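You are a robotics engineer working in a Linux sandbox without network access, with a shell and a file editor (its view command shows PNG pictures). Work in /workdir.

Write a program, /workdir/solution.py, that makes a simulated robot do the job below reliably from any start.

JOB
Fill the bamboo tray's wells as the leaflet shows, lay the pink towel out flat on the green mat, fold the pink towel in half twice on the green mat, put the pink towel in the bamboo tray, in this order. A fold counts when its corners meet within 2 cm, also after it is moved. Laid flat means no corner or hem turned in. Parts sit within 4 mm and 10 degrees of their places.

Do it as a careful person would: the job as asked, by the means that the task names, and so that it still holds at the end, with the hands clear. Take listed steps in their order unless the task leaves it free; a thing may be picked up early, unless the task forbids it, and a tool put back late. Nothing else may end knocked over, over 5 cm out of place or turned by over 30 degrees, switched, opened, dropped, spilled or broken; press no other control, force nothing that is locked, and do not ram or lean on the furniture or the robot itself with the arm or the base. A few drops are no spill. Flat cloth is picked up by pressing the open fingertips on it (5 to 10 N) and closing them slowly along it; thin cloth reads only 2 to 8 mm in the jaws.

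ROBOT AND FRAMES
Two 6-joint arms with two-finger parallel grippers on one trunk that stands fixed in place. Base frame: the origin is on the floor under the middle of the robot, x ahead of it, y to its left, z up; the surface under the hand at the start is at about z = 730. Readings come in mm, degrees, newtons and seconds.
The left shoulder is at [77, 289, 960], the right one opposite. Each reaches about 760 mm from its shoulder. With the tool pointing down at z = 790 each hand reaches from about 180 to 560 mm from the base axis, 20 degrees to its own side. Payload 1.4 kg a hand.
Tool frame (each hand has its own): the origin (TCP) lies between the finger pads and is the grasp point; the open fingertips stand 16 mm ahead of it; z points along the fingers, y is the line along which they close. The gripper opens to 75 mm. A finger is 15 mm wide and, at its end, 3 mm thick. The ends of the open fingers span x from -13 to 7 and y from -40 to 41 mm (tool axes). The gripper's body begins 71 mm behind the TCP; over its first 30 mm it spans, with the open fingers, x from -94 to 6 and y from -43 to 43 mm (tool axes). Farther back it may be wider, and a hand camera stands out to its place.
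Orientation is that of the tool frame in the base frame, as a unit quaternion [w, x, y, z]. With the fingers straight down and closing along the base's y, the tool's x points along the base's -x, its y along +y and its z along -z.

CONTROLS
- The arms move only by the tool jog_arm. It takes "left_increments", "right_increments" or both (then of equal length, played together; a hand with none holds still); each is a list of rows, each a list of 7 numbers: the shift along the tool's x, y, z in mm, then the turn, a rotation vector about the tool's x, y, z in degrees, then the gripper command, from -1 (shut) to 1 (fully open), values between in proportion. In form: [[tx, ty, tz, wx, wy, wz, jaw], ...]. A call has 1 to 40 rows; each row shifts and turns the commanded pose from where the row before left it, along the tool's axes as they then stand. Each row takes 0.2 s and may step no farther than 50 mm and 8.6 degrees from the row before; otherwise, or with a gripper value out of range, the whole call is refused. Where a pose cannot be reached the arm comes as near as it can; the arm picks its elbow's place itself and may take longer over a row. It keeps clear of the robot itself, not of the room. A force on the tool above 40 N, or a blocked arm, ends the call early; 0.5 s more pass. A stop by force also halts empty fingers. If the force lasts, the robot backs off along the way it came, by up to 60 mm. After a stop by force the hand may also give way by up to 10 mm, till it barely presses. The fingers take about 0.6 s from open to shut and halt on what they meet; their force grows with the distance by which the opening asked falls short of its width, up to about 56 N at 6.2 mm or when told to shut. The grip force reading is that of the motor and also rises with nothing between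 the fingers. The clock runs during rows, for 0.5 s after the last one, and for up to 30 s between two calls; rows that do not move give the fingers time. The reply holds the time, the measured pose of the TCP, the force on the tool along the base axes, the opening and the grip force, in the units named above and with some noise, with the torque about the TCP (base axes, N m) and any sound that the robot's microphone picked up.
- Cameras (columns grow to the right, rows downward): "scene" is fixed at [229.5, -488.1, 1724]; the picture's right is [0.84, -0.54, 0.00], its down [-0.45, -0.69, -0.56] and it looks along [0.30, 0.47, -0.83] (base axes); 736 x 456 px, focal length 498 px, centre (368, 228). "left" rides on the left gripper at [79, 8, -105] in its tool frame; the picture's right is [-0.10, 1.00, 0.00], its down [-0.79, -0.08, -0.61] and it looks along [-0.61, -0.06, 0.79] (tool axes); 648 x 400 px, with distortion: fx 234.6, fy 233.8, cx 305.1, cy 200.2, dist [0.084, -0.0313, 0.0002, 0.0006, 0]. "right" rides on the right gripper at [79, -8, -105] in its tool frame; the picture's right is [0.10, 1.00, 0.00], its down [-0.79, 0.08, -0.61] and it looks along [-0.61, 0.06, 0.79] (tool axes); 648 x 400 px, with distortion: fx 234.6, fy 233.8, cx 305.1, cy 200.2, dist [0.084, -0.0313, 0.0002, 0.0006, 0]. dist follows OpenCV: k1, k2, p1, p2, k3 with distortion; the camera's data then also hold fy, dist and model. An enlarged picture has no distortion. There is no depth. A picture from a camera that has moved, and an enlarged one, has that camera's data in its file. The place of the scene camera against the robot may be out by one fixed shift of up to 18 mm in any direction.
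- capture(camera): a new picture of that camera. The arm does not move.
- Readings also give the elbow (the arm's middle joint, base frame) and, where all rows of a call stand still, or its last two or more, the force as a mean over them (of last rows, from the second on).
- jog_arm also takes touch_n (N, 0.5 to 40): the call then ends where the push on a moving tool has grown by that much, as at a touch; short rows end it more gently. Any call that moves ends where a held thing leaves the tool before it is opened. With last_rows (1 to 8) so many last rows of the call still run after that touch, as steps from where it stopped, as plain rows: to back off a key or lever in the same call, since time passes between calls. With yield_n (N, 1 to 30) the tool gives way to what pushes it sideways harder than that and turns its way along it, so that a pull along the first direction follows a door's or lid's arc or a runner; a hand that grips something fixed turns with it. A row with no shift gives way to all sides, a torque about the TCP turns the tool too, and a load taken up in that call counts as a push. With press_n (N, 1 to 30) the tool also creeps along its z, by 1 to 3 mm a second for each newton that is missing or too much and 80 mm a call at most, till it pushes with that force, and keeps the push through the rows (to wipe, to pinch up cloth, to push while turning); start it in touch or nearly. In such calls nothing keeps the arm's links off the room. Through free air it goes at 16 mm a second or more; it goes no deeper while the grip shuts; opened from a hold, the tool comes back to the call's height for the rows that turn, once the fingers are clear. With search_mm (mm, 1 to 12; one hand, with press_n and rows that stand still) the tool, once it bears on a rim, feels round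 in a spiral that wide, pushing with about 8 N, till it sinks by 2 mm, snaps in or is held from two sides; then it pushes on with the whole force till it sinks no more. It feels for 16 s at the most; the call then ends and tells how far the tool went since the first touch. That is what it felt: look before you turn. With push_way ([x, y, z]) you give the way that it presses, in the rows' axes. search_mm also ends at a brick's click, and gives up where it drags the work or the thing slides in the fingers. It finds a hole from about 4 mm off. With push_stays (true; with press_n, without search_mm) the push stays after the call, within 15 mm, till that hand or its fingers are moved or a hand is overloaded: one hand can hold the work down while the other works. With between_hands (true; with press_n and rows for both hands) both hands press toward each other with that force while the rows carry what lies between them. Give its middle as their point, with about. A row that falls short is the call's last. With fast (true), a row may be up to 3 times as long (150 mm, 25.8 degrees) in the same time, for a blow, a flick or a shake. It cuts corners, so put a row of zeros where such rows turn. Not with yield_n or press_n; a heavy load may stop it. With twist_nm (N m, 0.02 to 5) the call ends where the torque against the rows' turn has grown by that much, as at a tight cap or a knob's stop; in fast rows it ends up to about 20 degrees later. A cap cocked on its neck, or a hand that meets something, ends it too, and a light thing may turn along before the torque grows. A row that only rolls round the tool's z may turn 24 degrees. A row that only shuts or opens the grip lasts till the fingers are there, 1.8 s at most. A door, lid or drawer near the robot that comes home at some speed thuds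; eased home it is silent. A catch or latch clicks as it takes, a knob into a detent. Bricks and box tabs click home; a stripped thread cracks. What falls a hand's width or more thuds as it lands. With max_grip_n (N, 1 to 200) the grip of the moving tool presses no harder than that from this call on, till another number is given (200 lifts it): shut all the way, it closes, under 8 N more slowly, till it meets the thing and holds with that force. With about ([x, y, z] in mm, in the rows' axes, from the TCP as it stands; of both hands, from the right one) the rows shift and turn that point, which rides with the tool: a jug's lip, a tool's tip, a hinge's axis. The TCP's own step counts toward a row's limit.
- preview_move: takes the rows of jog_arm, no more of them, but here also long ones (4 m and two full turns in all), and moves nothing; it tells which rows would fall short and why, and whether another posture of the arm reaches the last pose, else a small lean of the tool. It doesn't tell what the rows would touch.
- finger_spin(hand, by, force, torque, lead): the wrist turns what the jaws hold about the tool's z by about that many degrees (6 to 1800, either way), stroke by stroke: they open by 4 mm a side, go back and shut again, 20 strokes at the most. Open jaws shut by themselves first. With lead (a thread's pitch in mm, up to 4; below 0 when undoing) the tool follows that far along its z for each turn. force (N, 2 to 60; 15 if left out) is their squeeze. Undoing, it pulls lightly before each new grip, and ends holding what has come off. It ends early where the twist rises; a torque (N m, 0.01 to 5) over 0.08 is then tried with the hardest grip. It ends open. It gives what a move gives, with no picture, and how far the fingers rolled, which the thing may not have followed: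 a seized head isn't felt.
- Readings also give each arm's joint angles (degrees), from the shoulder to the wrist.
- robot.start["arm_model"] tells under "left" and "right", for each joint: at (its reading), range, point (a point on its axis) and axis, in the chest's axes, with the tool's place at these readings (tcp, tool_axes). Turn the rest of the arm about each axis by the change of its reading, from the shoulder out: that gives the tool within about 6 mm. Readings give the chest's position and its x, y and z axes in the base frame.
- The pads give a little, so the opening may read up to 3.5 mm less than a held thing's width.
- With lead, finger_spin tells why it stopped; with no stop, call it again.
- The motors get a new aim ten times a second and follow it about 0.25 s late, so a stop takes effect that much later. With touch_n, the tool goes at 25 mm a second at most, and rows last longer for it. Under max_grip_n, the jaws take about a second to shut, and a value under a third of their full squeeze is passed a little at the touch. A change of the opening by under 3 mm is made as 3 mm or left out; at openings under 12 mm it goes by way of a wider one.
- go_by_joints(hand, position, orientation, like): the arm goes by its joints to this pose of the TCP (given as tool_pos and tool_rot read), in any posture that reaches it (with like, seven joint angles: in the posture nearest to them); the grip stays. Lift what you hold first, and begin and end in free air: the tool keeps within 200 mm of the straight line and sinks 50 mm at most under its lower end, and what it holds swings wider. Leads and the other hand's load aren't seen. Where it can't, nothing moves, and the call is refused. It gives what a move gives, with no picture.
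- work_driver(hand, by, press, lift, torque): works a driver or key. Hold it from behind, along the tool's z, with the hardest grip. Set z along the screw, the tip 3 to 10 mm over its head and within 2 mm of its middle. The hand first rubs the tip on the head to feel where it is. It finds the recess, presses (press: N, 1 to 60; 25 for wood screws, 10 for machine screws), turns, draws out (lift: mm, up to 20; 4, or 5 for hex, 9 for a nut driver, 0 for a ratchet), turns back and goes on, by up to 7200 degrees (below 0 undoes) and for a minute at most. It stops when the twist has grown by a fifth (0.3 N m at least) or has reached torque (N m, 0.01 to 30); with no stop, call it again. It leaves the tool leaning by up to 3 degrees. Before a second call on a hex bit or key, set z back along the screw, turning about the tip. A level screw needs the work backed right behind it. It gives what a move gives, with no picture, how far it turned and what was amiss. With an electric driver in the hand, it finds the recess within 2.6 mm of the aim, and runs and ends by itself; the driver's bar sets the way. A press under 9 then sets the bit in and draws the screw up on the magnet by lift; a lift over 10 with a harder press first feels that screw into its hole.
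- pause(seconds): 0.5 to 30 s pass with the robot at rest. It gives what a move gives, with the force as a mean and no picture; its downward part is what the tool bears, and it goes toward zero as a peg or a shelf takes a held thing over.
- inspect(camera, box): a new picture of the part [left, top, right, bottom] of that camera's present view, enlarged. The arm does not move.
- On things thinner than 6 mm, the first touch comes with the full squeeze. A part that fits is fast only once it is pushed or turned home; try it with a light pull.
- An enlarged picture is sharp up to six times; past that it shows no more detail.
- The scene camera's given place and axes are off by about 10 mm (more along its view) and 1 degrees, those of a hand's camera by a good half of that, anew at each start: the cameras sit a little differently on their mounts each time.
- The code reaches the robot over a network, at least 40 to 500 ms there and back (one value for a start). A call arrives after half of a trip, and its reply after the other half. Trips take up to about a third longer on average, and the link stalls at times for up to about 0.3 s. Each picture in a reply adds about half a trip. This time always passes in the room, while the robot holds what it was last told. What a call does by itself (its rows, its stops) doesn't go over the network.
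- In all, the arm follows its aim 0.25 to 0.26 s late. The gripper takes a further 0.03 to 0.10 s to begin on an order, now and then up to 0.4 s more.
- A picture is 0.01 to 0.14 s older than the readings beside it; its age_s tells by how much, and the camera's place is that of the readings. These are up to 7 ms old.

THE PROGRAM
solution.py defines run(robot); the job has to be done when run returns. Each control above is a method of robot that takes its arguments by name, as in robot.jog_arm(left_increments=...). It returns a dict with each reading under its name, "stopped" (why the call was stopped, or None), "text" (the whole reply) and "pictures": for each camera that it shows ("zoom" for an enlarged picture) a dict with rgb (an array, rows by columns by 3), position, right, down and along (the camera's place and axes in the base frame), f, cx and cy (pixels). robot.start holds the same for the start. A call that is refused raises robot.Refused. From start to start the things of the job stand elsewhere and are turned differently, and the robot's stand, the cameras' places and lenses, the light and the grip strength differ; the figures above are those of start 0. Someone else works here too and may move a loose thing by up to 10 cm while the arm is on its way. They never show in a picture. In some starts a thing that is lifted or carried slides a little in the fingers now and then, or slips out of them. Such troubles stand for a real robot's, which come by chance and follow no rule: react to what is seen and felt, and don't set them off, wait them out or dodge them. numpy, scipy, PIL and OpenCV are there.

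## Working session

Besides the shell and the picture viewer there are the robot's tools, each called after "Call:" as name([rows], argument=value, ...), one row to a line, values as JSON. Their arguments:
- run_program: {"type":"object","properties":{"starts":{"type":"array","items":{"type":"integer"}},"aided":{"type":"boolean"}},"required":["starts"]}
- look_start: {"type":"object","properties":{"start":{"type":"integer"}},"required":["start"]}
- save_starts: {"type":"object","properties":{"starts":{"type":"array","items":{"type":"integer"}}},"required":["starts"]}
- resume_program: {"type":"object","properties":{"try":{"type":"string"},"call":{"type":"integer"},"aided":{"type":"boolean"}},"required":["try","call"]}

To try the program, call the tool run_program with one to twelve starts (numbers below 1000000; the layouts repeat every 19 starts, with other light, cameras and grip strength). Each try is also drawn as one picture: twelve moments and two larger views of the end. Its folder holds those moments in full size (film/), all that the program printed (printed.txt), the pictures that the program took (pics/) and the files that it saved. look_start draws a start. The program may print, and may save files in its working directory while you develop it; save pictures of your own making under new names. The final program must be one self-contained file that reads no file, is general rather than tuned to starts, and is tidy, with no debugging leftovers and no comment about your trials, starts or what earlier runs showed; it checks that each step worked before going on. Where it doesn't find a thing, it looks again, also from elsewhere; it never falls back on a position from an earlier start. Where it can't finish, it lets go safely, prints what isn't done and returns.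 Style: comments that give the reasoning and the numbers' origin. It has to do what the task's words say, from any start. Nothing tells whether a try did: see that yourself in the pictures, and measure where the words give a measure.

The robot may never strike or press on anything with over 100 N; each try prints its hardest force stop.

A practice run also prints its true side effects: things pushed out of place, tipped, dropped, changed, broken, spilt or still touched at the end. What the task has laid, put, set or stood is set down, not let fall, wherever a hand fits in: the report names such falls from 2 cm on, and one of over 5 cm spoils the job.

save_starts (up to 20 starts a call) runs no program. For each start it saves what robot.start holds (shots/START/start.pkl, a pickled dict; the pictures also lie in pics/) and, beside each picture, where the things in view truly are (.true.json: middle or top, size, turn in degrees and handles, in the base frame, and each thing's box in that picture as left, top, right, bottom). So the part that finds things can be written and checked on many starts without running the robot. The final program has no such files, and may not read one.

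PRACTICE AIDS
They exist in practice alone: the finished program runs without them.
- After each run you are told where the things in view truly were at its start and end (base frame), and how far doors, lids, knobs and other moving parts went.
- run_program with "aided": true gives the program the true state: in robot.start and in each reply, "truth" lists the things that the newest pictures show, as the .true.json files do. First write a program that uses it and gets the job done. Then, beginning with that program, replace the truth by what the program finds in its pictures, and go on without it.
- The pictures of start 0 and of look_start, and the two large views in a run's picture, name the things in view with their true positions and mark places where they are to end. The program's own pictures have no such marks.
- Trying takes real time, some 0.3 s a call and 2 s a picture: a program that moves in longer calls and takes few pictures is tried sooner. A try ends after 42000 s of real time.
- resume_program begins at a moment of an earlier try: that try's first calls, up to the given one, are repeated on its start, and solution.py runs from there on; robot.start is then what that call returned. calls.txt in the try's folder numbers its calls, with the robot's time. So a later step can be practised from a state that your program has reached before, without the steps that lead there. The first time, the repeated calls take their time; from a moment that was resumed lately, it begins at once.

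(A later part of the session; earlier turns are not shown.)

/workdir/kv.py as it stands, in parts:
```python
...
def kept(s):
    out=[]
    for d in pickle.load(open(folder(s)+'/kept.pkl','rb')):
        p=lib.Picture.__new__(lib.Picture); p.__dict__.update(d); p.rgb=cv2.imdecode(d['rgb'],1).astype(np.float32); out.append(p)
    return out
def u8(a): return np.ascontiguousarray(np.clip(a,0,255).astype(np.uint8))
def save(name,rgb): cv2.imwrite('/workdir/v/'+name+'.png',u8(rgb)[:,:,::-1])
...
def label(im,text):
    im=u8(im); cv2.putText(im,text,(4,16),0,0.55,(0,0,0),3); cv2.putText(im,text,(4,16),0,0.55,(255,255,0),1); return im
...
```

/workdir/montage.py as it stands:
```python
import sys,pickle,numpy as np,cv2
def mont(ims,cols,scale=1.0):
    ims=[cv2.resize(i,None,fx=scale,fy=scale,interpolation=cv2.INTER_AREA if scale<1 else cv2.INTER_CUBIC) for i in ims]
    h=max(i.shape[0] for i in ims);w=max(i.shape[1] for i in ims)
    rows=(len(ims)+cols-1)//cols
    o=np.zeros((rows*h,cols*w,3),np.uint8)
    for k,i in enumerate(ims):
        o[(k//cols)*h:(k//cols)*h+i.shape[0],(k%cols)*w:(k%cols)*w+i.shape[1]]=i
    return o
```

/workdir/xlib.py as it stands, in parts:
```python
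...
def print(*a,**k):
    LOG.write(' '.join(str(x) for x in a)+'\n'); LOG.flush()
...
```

```bash
cd /workdir; cat > t79.py <<'E'
import kv,cv2,numpy as np,sys,glob
from lib import *
from montage import mont
ims=[]
for f in sorted(sum((glob.glob(f'runs/{r}_*') for r in sys.argv[1].split(',')),[])):
    for p in kv.kept(f[5:]):
        if p.tag==sys.argv[2]:
            v=kv.u8(p.rgb); v=cv2.resize(v,None,fx=380/v.shape[1],fy=380/v.shape[1],interpolation=cv2.INTER_AREA)
            ims.append(kv.label(v[:300],f'{f[14:]}{p.hand[0]}'))
print(len(ims))
kv.save('a',mont(ims[:16],4))
E
python t79.py 095 zB
```

```text
12
```

View /workdir/v/a.png

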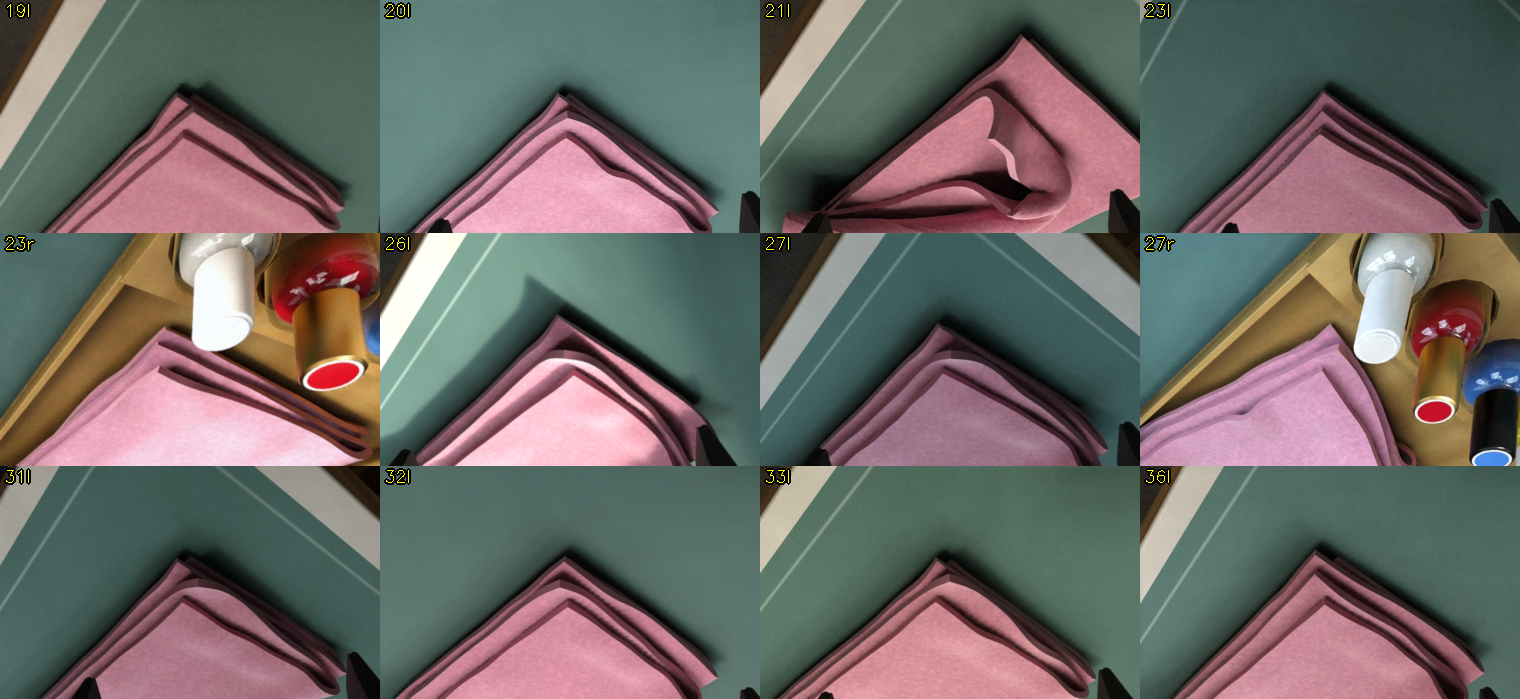

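```bash
cd /workdir; cat t72.py | head -40; python t72.py | cut -c1-170 | head -70
```

```text
import pickle,numpy as np
from lib import *
np.set_printoptions(suppress=True,linewidth=200,precision=0)
R=pickle.load(open('flips.pkl','rb')); T=[]
for d in R:
    B,S,E,U=(d[k][d['idx']] for k in 'BSEU'); al=unit(at_height(B[0]+B[1]-B[2]-B[3],0)); A=np.stack([al,np.cross(al,Z)]).T
    t0=d['t0']; m=lambda X:(X[2]+X[3]-X[0]-X[1])/2@A
    T.append((m(U)[0],f"{d['run'][2:].replace('start','')}{'b' if d['back'] else ' '} in3/4 {(t0-B[2])@A} {(t0-B[3])@A} w{d['w0']:.1f} {d['we']:.1f} drag {((B[0]+B[1]-S[0]-S[1])/2@A)} {((B[0]+B[1]-E[0]-E[1])/2@A)} {((B[0]+B[1]-U[0]-U[1])/2@A)} shutL3 {(S[2]-t0)@A} z{S[2,2]-730:.0f} mid {m(U)} 3-4 {(U[2]-U[3])@A}".replace('. ',' ').replace('.]',']').replace('[ ','[').replace('  ',' ')))
for _,s in sorted(T): print(s)
5_21 in3/4 [25 47] [29 41] w6.4 4.0 drag [15 6] [15 6] [9 4] shutL3 [-25 -40] z5 mid [-109 -12] 3-4 [152 32]
1_46 in3/4 [29 53] [34 48] w9.1 8.4 drag [24 3] [23 2] [18 -4] shutL3 [-33 -41] z3 mid [-76  2] 3-4 [25 -14]
4_65 in3/4 [35 53] [37 48] w8.5 6.1 drag [10 4] [10 4] [2 4] shutL3 [-28 -43] z10 mid [-38  1] 3-4 [59 -11]
4_59 in3/4 [32 50] [37 44] w9.0 6.7 drag [12 7] [12 7] [9 8] shutL3 [-26 -41] z9 mid [-17 -12] 3-4 [10 -5]
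2_54 in3/4 [31 55] [34 47] w8.2 6.5 drag [12 6] [12 6] [-4 13] shutL3 [-32 -38] z11 mid [-13  3] 3-4 [9 -5]
4_75 in3/4 [24 51] [32 49] w8.7 6.6 drag [12 3] [12 3] [4 2] shutL3 [-29 -44] z17 mid [-13 -7] 3-4 [6 -3]
4_67 in3/4 [27 49] [36 41] w8.3 6.7 drag [12 4] [12 4] [3 3] shutL3 [-27 -41] z10 mid [-12 -7] 3-4 [6 -4]
2_47 in3/4 [33 52] [33 38] w10.8 10.1 drag [11 7] [10 7] [-3 11] shutL3 [-41 -40] z9 mid [-12 -0] 3-4 [19 -8]
4_59 in3/4 [28 52] [38 41] w8.7 6.7 drag [11 5] [11 5] [0 2] shutL3 [-30 -34] z25 mid [-11 -9] 3-4 [15 -4]
4_73 in3/4 [27 56] [34 47] w8.8 6.6 drag [12 4] [12 4] [6 5] shutL3 [-32 -42] z16 mid [-10 -2] 3-4 [7 -7]
1_49 in3/4 [28 52] [34 45] w7.3 6.5 drag [11 6] [11 6] [-3 6] shutL3 [-31 -45] z7 mid [-10 -2] 3-4 [13 -1]
5_36 in3/4 [33 52] [34 40] w8.6 6.8 drag [12 6] [12 6] [-3 6] shutL3 [-30 -44] z17 mid [-10  2] 3-4 [ 8 -12]
4_67 in3/4 [28 53] [35 42] w9.9 6.2 drag [12 3] [13 3] [4 1] shutL3 [-34 -40] z13 mid [-9 -12] 3-4 [7 -6]
5_32 in3/4 [28 47] [37 34] w7.0 6.2 drag [11 7] [11 7] [-6 2] shutL3 [-30 -31] z13 mid [-8 4] 3-4 [ 7 -11]
2_50 in3/4 [34 51] [32 33] w10.4 8.1 drag [9 7] [9 7] [-6 8] shutL3 [-22 -45] z14 mid [-8 12] 3-4 [14 -15]
2_55 in3/4 [28 52] [30 46] w8.8 7.0 drag [13 3] [12 3] [-8 3] shutL3 [-30 -47] z13 mid [-8 -1] 3-4 [17 -2]
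5_26 in3/4 [29 53] [36 35] w6.6 5.9 drag [10 5] [10 5] [0 8] shutL3 [-26 -45] z11 mid [-8 12] 3-4 [ 8 -13]
4_71 in3/4 [32 56] [36 51] w9.4 7.2 drag [13 4] [13 4] [1 3] shutL3 [-29 -46] z17 mid [-8 -5] 3-4 [10 -2]
4_64 in3/4 [29 54] [37 47] w8.0 6.0 drag [12 3] [12 3] [4 3] shutL3 [-29 -44] z18 mid [-7 0] 3-4 [8 -5]
2_45 in3/4 [32 53] [32 43] w9.0 7.5 drag [12 7] [12 7] [7 10] shutL3 [-31 -47] z13 mid [-7 3] 3-4 [17 -3]
4_73 in3/4 [27 54] [35 48] w8.4 6.4 drag [14 3] [14 3] [5 1] shutL3 [-26 -45] z13 mid [-7 -7] 3-4 [7 -2]
2_48 in3/4 [33 52] [36 43] w10.3 6.7 drag [11 3] [11 3] [-4 2] shutL3 [-29 -41] z11 mid [-7 5] 3-4 [8 -7]
5_23 in3/4 [25 47] [35 45] w9.9 6.4 drag [13 5] [12 5] [4 6] shutL3 [-29 -38] z27 mid [-6 -0] 3-4 [6 -3]
5_27 in3/4 [26 54] [33 48] w8.7 8.1 drag [14 5] [14 5] [7 11] shutL3 [-27 -50] z8 mid [-6 8] 3-4 [12 -4]
4_70 in3/4 [31 48] [38 44] w7.8 6.2 drag [12 6] [12 6] [4 5] shutL3 [-29 -37] z16 mid [-6 -6] 3-4 [16 2]
1_40 in3/4 [26 51] [35 43] w8.4 6.7 drag [16 4] [16 4] [6 1] shutL3 [-22 -44] z13 mid [-6 -5] 3-4 [16 -1]
2_50 in3/4 [29 52] [34 44] w10.4 7.0 drag [12 4] [12 4] [7 -0] shutL3 [-28 -41] z10 mid [-5 -1] 3-4 [12 -5]
4_69 in3/4 [29 51] [32 37] w8.1 6.8 drag [18 9] [18 9] [12 8] shutL3 [-30 -40] z16 mid [-5 8] 3-4 [ 7 -10]
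5_33 in3/4 [28 54] [32 46] w8.6 7.2 drag [10 5] [10 5] [2 4] shutL3 [-26 -50] z9 mid [-5 2] 3-4 [15 -3]
4_71 in3/4 [29 54] [33 43] w7.7 6.5 drag [13 4] [13 4] [5 4] shutL3 [-24 -46] z9 mid [-5 3] 3-4 [9 -5]
5_20 in3/4 [27 53] [31 42] w8.5 6.8 drag [10 4] [10 4] [-4 5] shutL3 [-34 -43] z7 mid [-5 5] 3-4 [10 -7]
1_47 in3/4 [31 50] [31 43] w8.9 7.8 drag [20 10] [20 10] [4 6] shutL3 [-21 -44] z10 mid [-4 -3] 3-4 [19 -5]
5_31 in3/4 [26 51] [31 45] w9.7 7.9 drag [18 7] [17 7] [12 8] shutL3 [-23 -45] z9 mid [-4 7] 3-4 [16 -1]
5_19 in3/4 [32 51] [34 46] w8.9 8.6 drag [11 7] [11 7] [-4 9] shutL3 [-34 -43] z7 mid [-3 4] 3-4 [14 -4]
4_65 in3/4 [27 61] [43 20] w7.6 6.6 drag [16 6] [16 6] [11 8] shutL3 [-21 -45] z7 mid [-3 14] 3-4 [15 -42]
2_53 in3/4 [27 48] [32 38] w9.5 6.7 drag [16 6] [16 6] [7 3] shutL3 [-22 -43] z11 mid [-2 1] 3-4 [17 -4]
2_54 in3/4 [30 53] [29 48] w8.8 8.5 drag [16 5] [16 5] [7 7] shutL3 [-34 -47] z8 mid [-1 2] 3-4 [17 -3]
2_47 in3/4 [36 46] [38 31] w8.4 7.6 drag [14 9] [14 9] [7 6] shutL3 [-38 -35] z3 mid [-1 -4] 3-4 [13 -9]
2_55 in3/4 [29 51] [32 43] w8.1 7.0 drag [13 5] [13 5] [6 10] shutL3 [-32 -45] z10 mid [-1 5] 3-4 [17 -5]
1_43 in3/4 [33 49] [35 38] w10.8 7.2 drag [22 11] [20 11] [6 10] shutL3 [-33 -44] z7 mid [0 -4] 3-4 [18 -6]
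2_45 in3/4 [26 56] [29 49] w8.2 6.5 drag [13 4] [13 4] [7 12] shutL3 [-33 -46] z10 mid [1 8] 3-4 [13 -2]
4_75 in3/4 [27 53] [32 46] w8.4 7.3 drag [20 5] [20 5] [17 8] shutL3 [-24 -44] z19 mid [2 4] 3-4 [15 -7]
1_41 in3/4 [29 52] [32 39] w9.6 7.6 drag [22 5] [20 6] [14 6] shutL3 [-31 -48] z11 mid [ 2 -13] 3-4 [20 -7]
4_61b in3/4 [36 50] [38 43] w9.9 8.8 drag [16 4] [16 4] [8 3] shutL3 [-38 -37] z24 mid [2 -5] 3-4 [13 -4]
1_44 in3/4 [36 53] [33 40] w11.8 7.6 drag [17 9] [14 10] [-2 21] shutL3 [-41 -42] z8 mid [4 1] 3-4 [14 -7]
4_64b in3/4 [40 35] [38 49] w8.8 8.8 drag [15 4] [15 4] [4 1] shutL3 [-27 -29] z3 mid [4 -0] 3-4 [-12 13]
1_38 in3/4 [34 49] [37 40] w11.6 7.5 drag [18 6] [18 6] [9 6] shutL3 [-38 -43] z4 mid [4 -5] 3-4 [10 -8]
1_49 in3/4 [32 53] [35 46] w9.3 8.5 drag [22 8] [21 8] [13 14] shutL3 [-38 -43] z3 mid [6 -1] 3-4 [9 -5]
1_38 in3/4 [36 52] [38 42] w11.7 7.4 drag [19 10] [19 10] [8 9] shutL3 [-40 -44] z8 mid [7 -9] 3-4 [ 7 -10]
4_77 in3/4 [25 57] [19 31] w7.6 6.2 drag [20 4] [20 4] [12 5] shutL3 [-24 -41] z32 mid [8 15] 3-4 [19 -9]
1_41 in3/4 [27 53] [34 48] w8.4 8.0 drag [25 9] [25 9] [21 8] shutL3 [-33 -41] z18 mid [10 -1] 3-4 [14 -0]
2_45 in3/4 [29 54] [30 44] w9.5 7.8 drag [25 10] [25 10] [21 12] shutL3 [-25 -46] z11 mid [10 9] 3-4 [23 -4]
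2_53 in3/4 [24 53] [27 44] w8.6 7.6 drag [21 8] [21 8] [15 8] shutL3 [-32 -18] z26 mid [12 2] 3-4 [25 -4]
2_53 in3/4 [29 51] [33 44] w8.8 7.6 drag [22 8] [21 8] [20 14] shutL3 [-25 -35] z19 mid [13 20] 3-4 [19 -4]
1_46 in3/4 [31 56] [35 46] w9.8 7.0 drag [22 5] [22 5] [21 9] shutL3 [-21 -53] z6 mid [14 1] 3-4 [14 -8]
1_40 in3/4 [34 46] [38 37] w9.5 7.4 drag [18 8] [17 8] [14 7] shutL3 [-28 -44] z4 mid [15 -0] 3-4 [13 -7]
2_50 in3/4 [27 54] [26 41] w8.7 7.6 drag [27 9] [26 10] [25 12] shutL3 [-32 -28] z25 mid [15 11] 3-4 [22 -7]
2_55 in3/4 [24 61] [24 47] w8.1 7.5 drag [6 1] [4 1] [1 2] shutL3 [-26 -30] z37 mid [15 -2] 3-4 [22 4]
4_77b in3/4 [44 35] [44 29] w9.2 8.7 drag [10 3] [11 3] [4 3] shutL3 [-29 -36] z22 mid [16 2] 3-4 [13 -0]
2_48 in3/4 [26 50] [31 41] w8.5 7.2 drag [26 7] [26 7] [24 10] shutL3 [-20 -44] z11 mid [16 13] 3-4 [21 -7]
1_39 in3/4 [32 57] [34 51] w10.0 7.2 drag [18 4] [18 4] [16 8] shutL3 [-33 -49] z9 mid [19 2] 3-4 [18 -1]
4_61b in3/4 [46 46] [10 46] w9.0 9.0 drag [16 3] [16 3] [5 1] shutL3 [-46 -32] z20 mid [28 -7] 3-4 [19 -2]
```

```bash
cd /workdir; for f in runs/095_*/log.txt runs/10[124]_*/log.txt; do awk -v n=$(echo $f | cut -d/ -f2) '/ PUT /{p=$4" "$5" "$6" "$7} / SHEET 3/{s=$0} /INTRAY/{if(p!=""){split(s,a,"mid"); print n, "PUT",p,"| IN",$4,$5,$6,$7,"|",a[2]}; p=""}' $f; done | awk '{print}' | grep -v "IN -[0-9][0-9][0-9]\.[0-9] -[0-9][0-9][0-9]" | cut -c1-150 | awk '$9>-140 && $10<140'; grep -n "RACK_FROM_V\|WELL_V\|TRAY_HALF\|BEAM_\|RACK_Z\|FLOOR_Z" p1_base.py p2_see.py | head -20
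```

```text
095_start19 PUT 0.0 90 -152.4 -0.8 | IN -84.5 60.8 -133.9 83.5 |  [ 424. -251.] dir -3
095_start20 PUT 0.0 90 -150.3 0.4 | IN -75.7 78.3 -139.8 80.3 |  [ 311. -157.] dir -1
095_start23 PUT inf 90 88.1 -88.0 | IN -112.3 134.2 -472.2 -266.0 |  [408. 127.] dir -153
095_start23 PUT 5.0 90 -153.0 -88.0 | IN -84.9 76.8 -132.9 90.5 |  [ 433. -217.] dir -93
095_start26 PUT 0.0 90 -141.9 15.1 | IN -85.4 76.4 -132.4 87.0 |  [ 429. -202.] dir 10
095_start27 PUT 0.0 90 -143.3 -108.8 | IN -109.3 68.7 -146.5 90.2 |  [522. -82.] dir -120
095_start31 PUT 0.0 90 -146.1 1.1 | IN -74.1 69.6 -133.3 88.1 |  [ 382. -341.] dir -1
095_start32 PUT 0.0 -90 208.1 -1.1 | IN -82.1 72.4 -133.4 85.0 |  [ 321. -262.] dir -5
095_start33 PUT 0.0 90 -144.9 -2.8 | IN -84.0 64.5 -126.6 90.9 |  [ 377. -166.] dir -6
095_start36 PUT 0.0 90 -147.8 1.6 | IN -78.1 78.2 -132.4 84.1 |  [ 438. -297.] dir -1
101_start38 PUT 0.0 90 -148.6 -0.6 | IN -88.3 70.1 -133.9 86.4 |  [ 426. -250.] dir -2
101_start40 PUT 0.0 -90 202.5 -2.0 | IN -89.4 80.6 -135.8 85.3 |  [ 368. -360.] dir -9
101_start41 PUT 0.0 90 -144.8 -0.2 | IN -71.1 76.8 -139.4 78.3 |  [ 415. -360.] dir 0
101_start46 PUT 0.0 90 -146.1 -108.5 | IN -110.5 69.8 -142.2 87.7 |  [521. -84.] dir -119
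101_start49 PUT 0.0 -90 203.9 1.2 | IN -68.7 82.9 -128.5 87.6 |  [ 384. -204.] dir 2
102_start45 PUT 0.0 90 -146.7 15.2 | IN -107.6 60.5 -133.9 89.9 |  [ 424. -187.] dir 5
102_start47 PUT 0.0 -90 205.5 2.0 | IN -71.7 75.6 -130.4 82.8 |  [ 359. -321.] dir 1
102_start48 PUT 0.0 90 -146.7 0.9 | IN -81.1 75.6 -134.0 85.5 |  [ 333. -251.] dir -1
102_start50 PUT 0.0 90 -153.6 1.0 | IN -85.0 69.8 -134.2 87.3 |  [ 384. -335.] dir -3
102_start53 PUT 0.0 90 -147.1 -0.9 | IN -76.7 68.8 -134.6 79.7 |  [ 363. -359.] dir -1
104_start59 PUT 0.0 90 -149.4 -2.0 | IN -88.6 70.1 -133.2 85.8 |  [ 368. -359.] dir -7
104_start61 PUT 5.0 90 -152.5 -84.2 | IN -92.4 65.5 -139.9 82.4 |  [ 426. -210.] dir -87
104_start64 PUT 0.0 90 -148.7 15.3 | IN -85.6 61.3 -132.1 88.4 |  [ 428. -196.] dir 14
104_start65 PUT 0.0 90 -146.1 -108.7 | IN -124.6 67.7 -148.3 86.7 |  [526. -82.] dir -123
104_start65 PUT 15.0 90 -122.5 -108.7 | IN -123.9 67.8 -148.3 86.6 |  [527. -81.] dir -125
104_start65 PUT 15.0 90 -124.8 -108.7 | IN -123.7 68.0 -148.1 86.3 |  [527. -81.] dir -125
104_start65 PUT 15.0 90 -124.6 -108.7 | IN -123.7 67.9 -148.2 86.6 |  [527. -81.] dir -124
104_start65 PUT 15.0 90 -124.3 -108.7 | IN -123.6 68.1 -148.7 86.4 |  [526. -81.] dir -122
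104_start65 PUT 15.0 90 -122.1 -108.6 | IN -123.6 68.1 -148.8 86.3 |  [527. -81.] dir -125
104_start65 PUT 15.0 90 -124.6 -108.6 | IN -123.8 67.4 -148.1 86.4 |  [526. -81.] dir -122
104_start67 PUT 0.0 90 -148.2 0.8 | IN -80.4 75.2 -123.6 88.2 |  [ 339. -251.] dir 3
104_start69 PUT 0.0 -90 196.1 1.2 | IN -79.1 80.3 -132.4 77.6 |  [ 377. -344.] dir -4
104_start70 PUT 0.0 90 -149.9 -1.1 | IN -91.7 65.8 -129.6 89.7 |  [ 326. -249.] dir -5
104_start71 PUT 0.0 -90 202.1 -3.0 | IN -101.2 76.7 -136.3 96.6 |  [ 377. -164.] dir -16
104_start73 PUT 0.0 -90 198.2 -1.1 | IN -92.0 65.9 -130.6 83.9 |  [ 363. -202.] dir -7
104_start75 PUT 0.0 90 -152.2 -2.8 | IN -85.8 75.2 -141.7 80.5 |  [ 315. -163.] dir -9
p1_base.py:97:BEAM_FRONT, BEAM_TOP = 135.0, 900.0  # the beam that carries the arms
p1_base.py:143:    part = np.clip((BEAM_TOP + 5 - points[..., 2]) / (eye[2] - points[..., 2]), 0, 1)
p1_base.py:144:    return points[..., 0] + part * (eye[0] - points[..., 0]) < BEAM_FRONT + 12
p2_see.py:196:TRAY_HALF = (100.0, 165.0)
p2_see.py:197:TRAY_FLOOR_Z, TRAY_RIM_Z, RACK_Z = 735.0, 749.0, 755.5  # the rack is the strip with the wells
p2_see.py:198:WELL_FLOOR_Z = 738.0
p2_see.py:199:RACK_FROM_V, WELL_V = 107.0, 136.0
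p2_see.py:226:    u, v = TRAY_HALF
p2_see.py:229:        rim, rack = (MAT_Z, MAT_Z) if s * eye[0] > u else (TRAY_RIM_Z, RACK_Z)
p2_see.py:230:        parts += [straight((s * u, -v + 2, rim), (s * u, RACK_FROM_V - 12, rim), -s * X, 8),
p2_see.py:231:                  straight((s * u, RACK_FROM_V + 2, rack), (s * u, v - 2, rack), -s * X, 5)]
p2_see.py:232:        z = MAT_Z if s * eye[1] > v else RACK_Z if s > 0 else TRAY_RIM_Z
p2_see.py:238:    rims = [circle(vec(u, WELL_V, RACK_Z), WELL_RADIUS, 20) for u in WELL_U[:4]]
p2_see.py:239:    middles = vec(WELL_U[4], WELL_V, RACK_Z) + SQUARE_WELL_HALF * np.array([X, -X, Y, -Y])
p2_see.py:282:    half_u, half_v = TRAY_HALF
```

```bash
cd /workdir; python cm.py 6 0.5 104_start59:8 104_start61:9 104_start64:6 104_start65:7 104_start67:7 104_start71:7 104_start73:6 104_start75:6 104_start77:7 104_start77:13; cat cm.py
```

```text
"""cm.py cols scale run:sel ... -> v/b.png"""
import subprocess,cv2,numpy as np,sys
ims=[]
for a in sys.argv[3:]:
    r,sel=a.split(':')
    if '-' in sel: lo,hi=map(int,sel.split('-')); sel=','.join(map(str,range(lo,hi+1)))
    subprocess.run(['python','cv.py',r,sys.argv[1],sys.argv[2],sel]); ims.append(cv2.imread('v/b.png'))
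w=max(i.shape[1] for i in ims)
cv2.imwrite('v/b.png',np.vstack([np.pad(i,((0,0),(0,w-i.shape[1]),(0,0))) for i in ims]))
```

View /workdir/v/b.png

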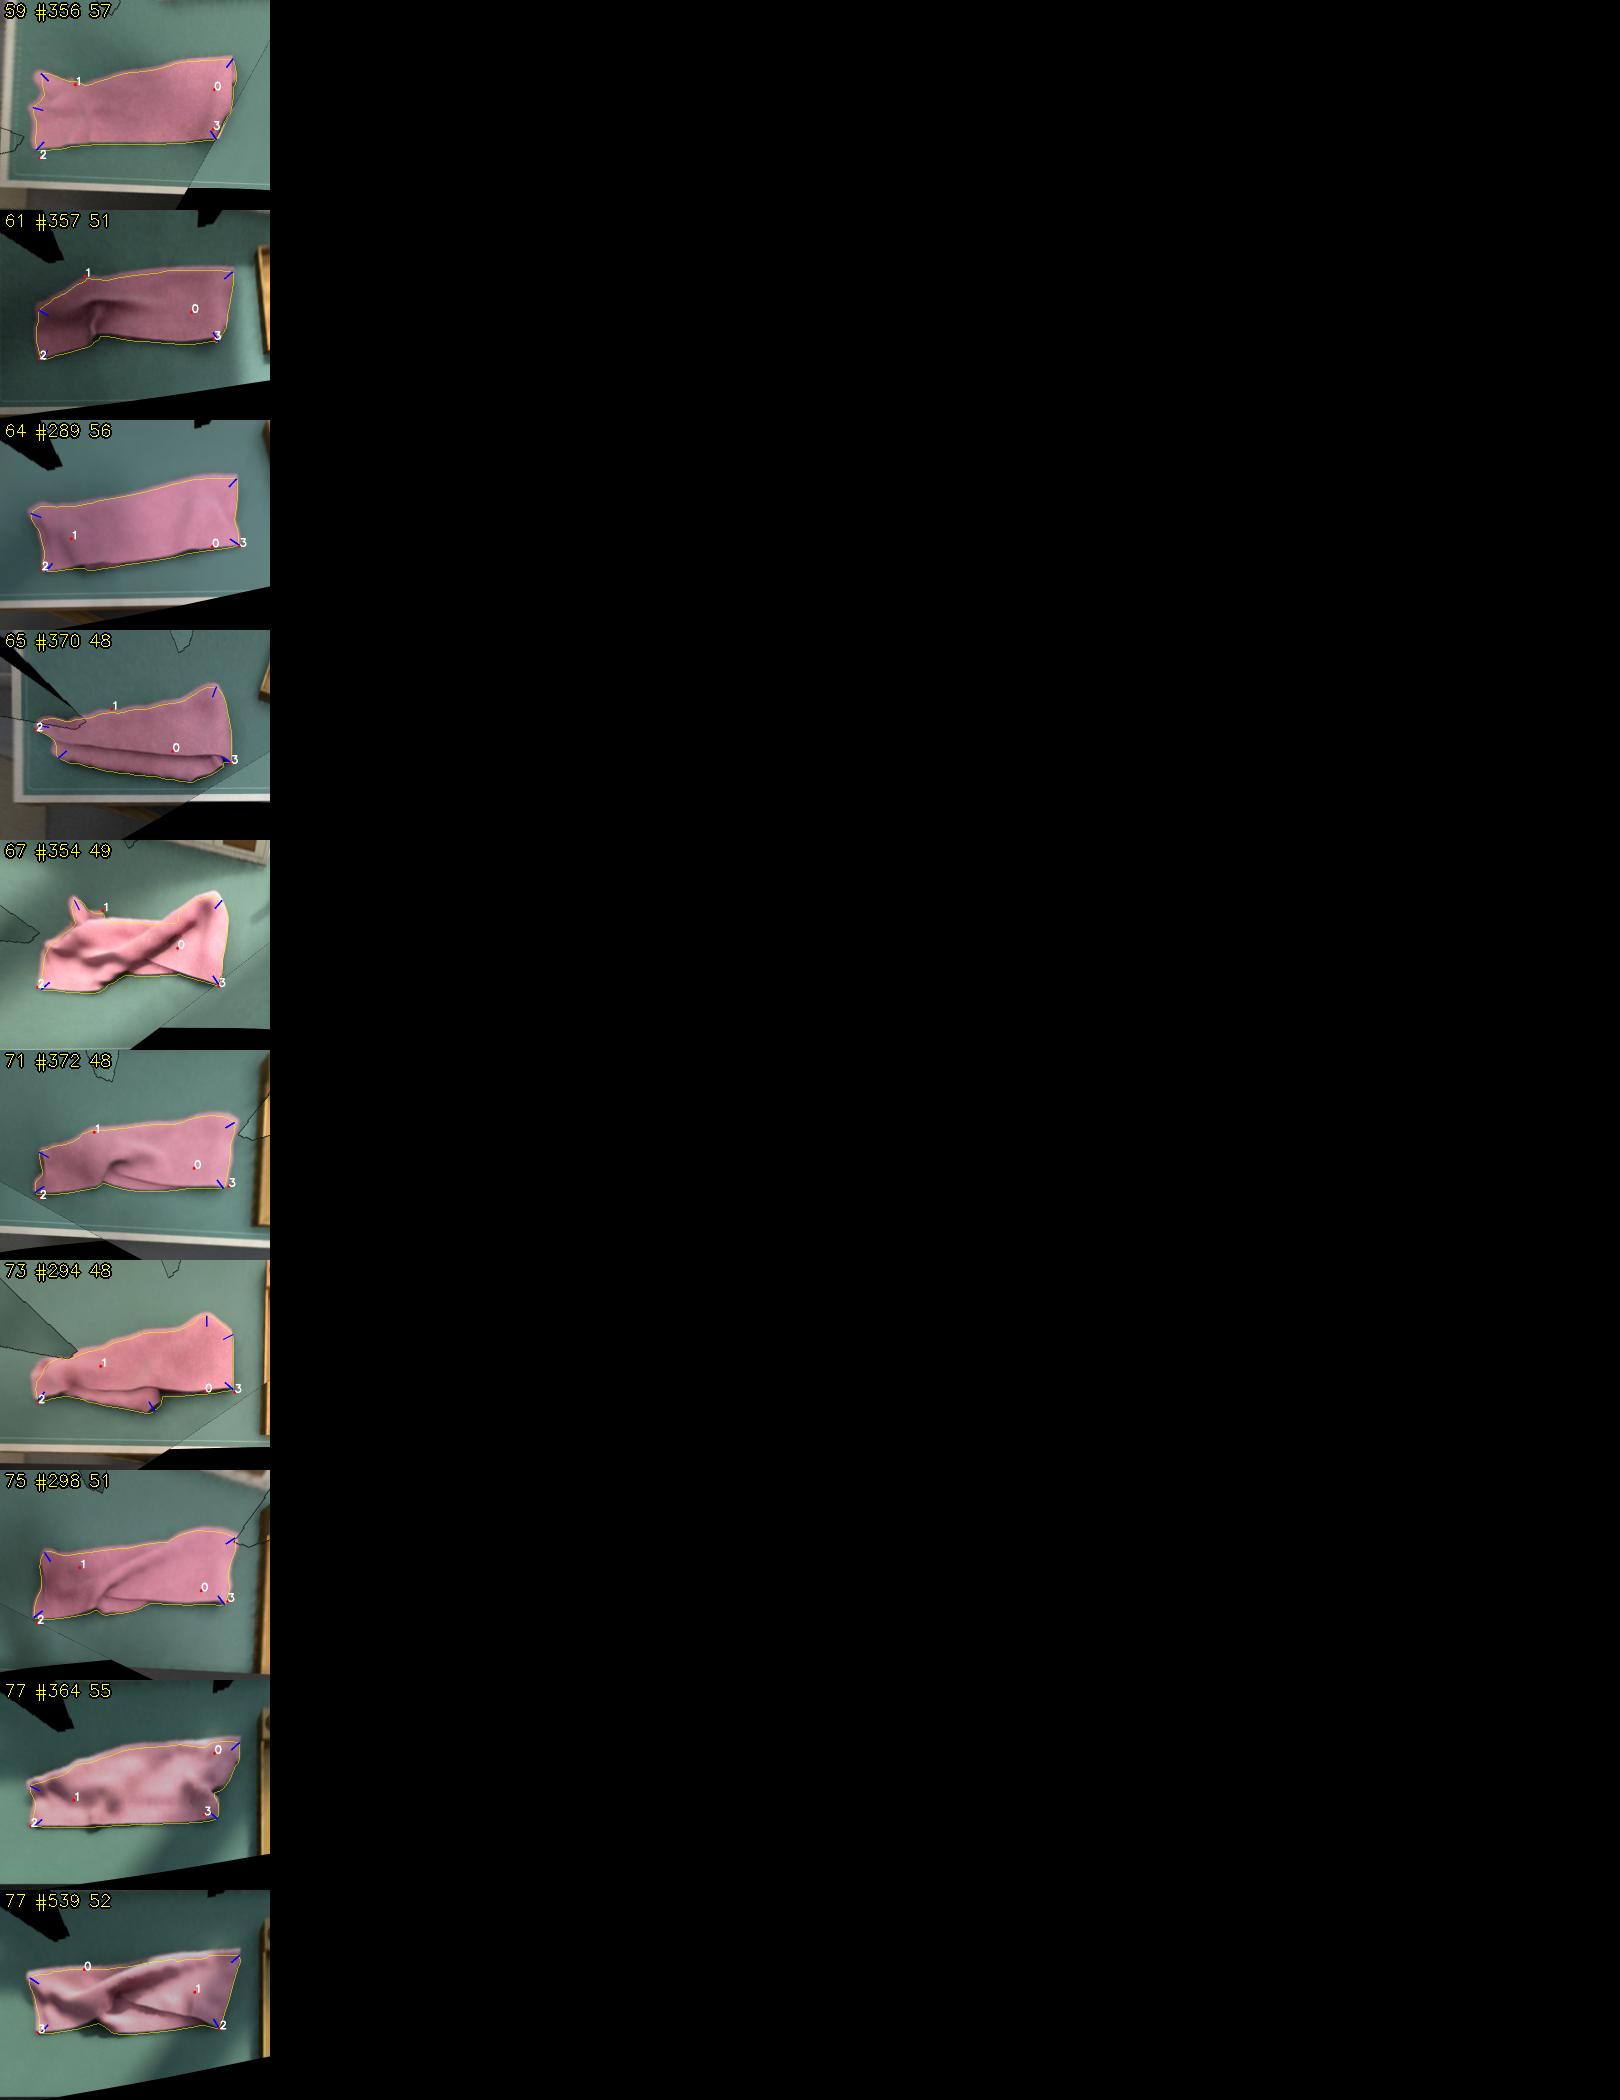

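```bash
cd /workdir; for f in runs/09[345]_*/log.txt runs/10[124]_*/log.txt; do n=$(echo $f | cut -d/ -f2); p=$(grep -c " plan " $f); s=$(grep -c "seated?" $f); g=$(grep -c "HELD gripped" $f); sl=$(grep "follow \[ *-*0\.* *-*0\.* *-1" $f | awk '{o=$(NF-1); if (o>=4.5) printf "%s ", o}'); echo "$n plans $p gripped $g seated $s slid: $sl"; done | awk '$5!=5 || $7!=5 || NF>8'; ls runs | wc -l; grep -m3 "follow" runs/104_start68/log.txt
```

```text
093_start0 plans 6 gripped 3 seated 1 slid: 
093_start5 plans 5 gripped 5 seated 5 slid: 13.8 11.8 6.5 
093_start6 plans 5 gripped 5 seated 5 slid: 16.2 
094_start7 plans 5 gripped 5 seated 5 slid: 11.0 13.8 
095_start19 plans 5 gripped 5 seated 5 slid: 16.5 
095_start22 plans 6 gripped 6 seated 2 slid: 5.8 
095_start32 plans 7 gripped 7 seated 5 slid: 
101_start42 plans 5 gripped 5 seated 0 slid: 
101_start45 plans 5 gripped 0 seated 0 slid: 
102_start42 plans 6 gripped 1 seated 1 slid: 
102_start51 plans 7 gripped 7 seated 5 slid: 12.2 
102_start52 plans 5 gripped 5 seated 5 slid: 5.2 
102_start53 plans 6 gripped 6 seated 5 slid: 
102_start54 plans 6 gripped 6 seated 5 slid: 13.8 
104_start65 plans 5 gripped 5 seated 5 slid: 17.8 
104_start68 plans 3 gripped 3 seated 2 slid: 23.0 
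104_start77 plans 7 gripped 7 seated 5 slid: 7.8 
222
#33 36s follow [1. 0. 0.] -0.5 0.5
#35 38s follow [-0. -0. -1.] 0.0 0.6
#39 42s follow [-0. -0. -1.] -0.5 0.6
```

```bash
cd /workdir; grep -v "^ " runs/102_start42/log.txt | tail -22 | cut -c1-170; echo; grep -n "HELD\|plan \|follow \[-0" runs/095_start22/log.txt | sed -n 12,44p | cut -c1-190
```

```text
#85 116s   jog 2  r [420.4, -211.1, 856.1] F[1.2, -0.1, -1.8] w41.9 g0.1 
#86 117s   jog 2  r [420.2, -211.8, 857.2] F[-0.8, 0.1, -1.5] w54.9 g0.0 
#87 119s   jog 9  l [264.0, 401.9, 982.7] F[1.4, 0.8, 1.7] w75.0 g0.0 r [317.1, -257.9, 1029.8] F[1.7, 0.7, 1.2] w74.7 g0.0 
#88 119s observe 1 [ 91 103  80] 303 1.0
#88 119s SPOTERR [([-2, -1], 1.0), ([-1, 0], 0.33), ([0, -1], 0.76), ([-5, -1], 0.66), ([2, 2], 0.59)]
#89 125s   jog 22  l [330.1, -139.5, 979.6] F[-2.5, 5.6, -2.5] w75.0 g0.2 r [252.7, -406.6, 979.8] F[1.7, -0.9, 1.5] w74.7 g0.0 
#90 125s observe 1 [62 94 77] 259 10.2
#90 125s SPOTERR [([-2, -1], 1.0), ([-1, 0], 0.51), ([0, -1], 0.77), ([-3, -2], 0.72), ([0, 0], 0.64)]
#90 125s plan colour coat right -9.5 5.0 0
#91 130s   jog 22  l [262.6, 396.3, 976.6] F[2.0, 0.4, 1.1] w75.0 g0.1 r [420.8, -213.3, 847.3] F[-1.1, -0.9, 0.8] w43.4 g0.1 
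#92 130s observe 1 [16 64 69] 152 0.9
#92 130s sight colour coat [30.  0.  0.] 0.4 [16 64 69]
#92 130s SPOTERR [([30, 0], 0.35)]
#93 130s top [ 5.2 -9.  74. ] -219.5 0.3069941
#94 131s   jog 2  r [420.8, -213.3, 847.2] F[-1.5, -0.2, 0.9] w43.4 g0.1 
#95 132s   jog 2  r [421.1, -213.8, 855.2] F[0.4, -0.1, -2.3] w43.4 g0.0 
#96 134s   jog 2  r [421.1, -214.0, 856.3] F[0.6, 0.1, -1.2] w54.6 g0.0 
#96 134s Traceback (most recent call last):
<run_path>.Trouble: the colour coat does not go into its well

#97 136s   jog 11  l [268.0, 402.3, 982.9] F[1.3, 0.4, 1.0] w75.0 g0.0 r [252.9, -405.2, 980.1] F[2.0, -0.6, 1.4] w75.0 g0.0 
#97 136s real time 126.4

95:#72 93s HELD pressed 0 w 14.8 [-0.4 -4.3  3.2] F [0.3, -0.1, 1.9]
97:#73 96s HELD pressed 0 w 14.8 [-0.6 -0.5 -5.4] F [-0.4, 0.3, 2.4]
109:#82 108s plan colour coat right 0.2 15.0 0
122:#91 120s HELD gripped w 0.0 [12.8  0.  61.9] F [-0.1, 0.4, -0.9] true centre-model [-12.5   9.2  12.7] tilt 66
132:#98 132s plan colour coat right 0.2 15.0 0
144:#106 142s HELD gripped w 0.0 [15.7 -0.  60.8] F [-3.5, 0.6, 0.3] true centre-model [-11.2   8.7  12.4] tilt 66
154:#113 154s plan colour coat right 0.2 15.0 0
167:#122 166s HELD gripped w 0.0 [15.8 -0.  62.2] F [-1.8, -0.7, 0.9] true centre-model [-12.2   9.   12.7] tilt 66
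177:#129 177s plan colour coat right 0.2 15.0 0
188:#136 188s HELD gripped w 0.0 [15.4 -0.  60.6] F [-4.7, -0.5, -0.7] true centre-model [-11.8   8.9  12.6] tilt 66
```

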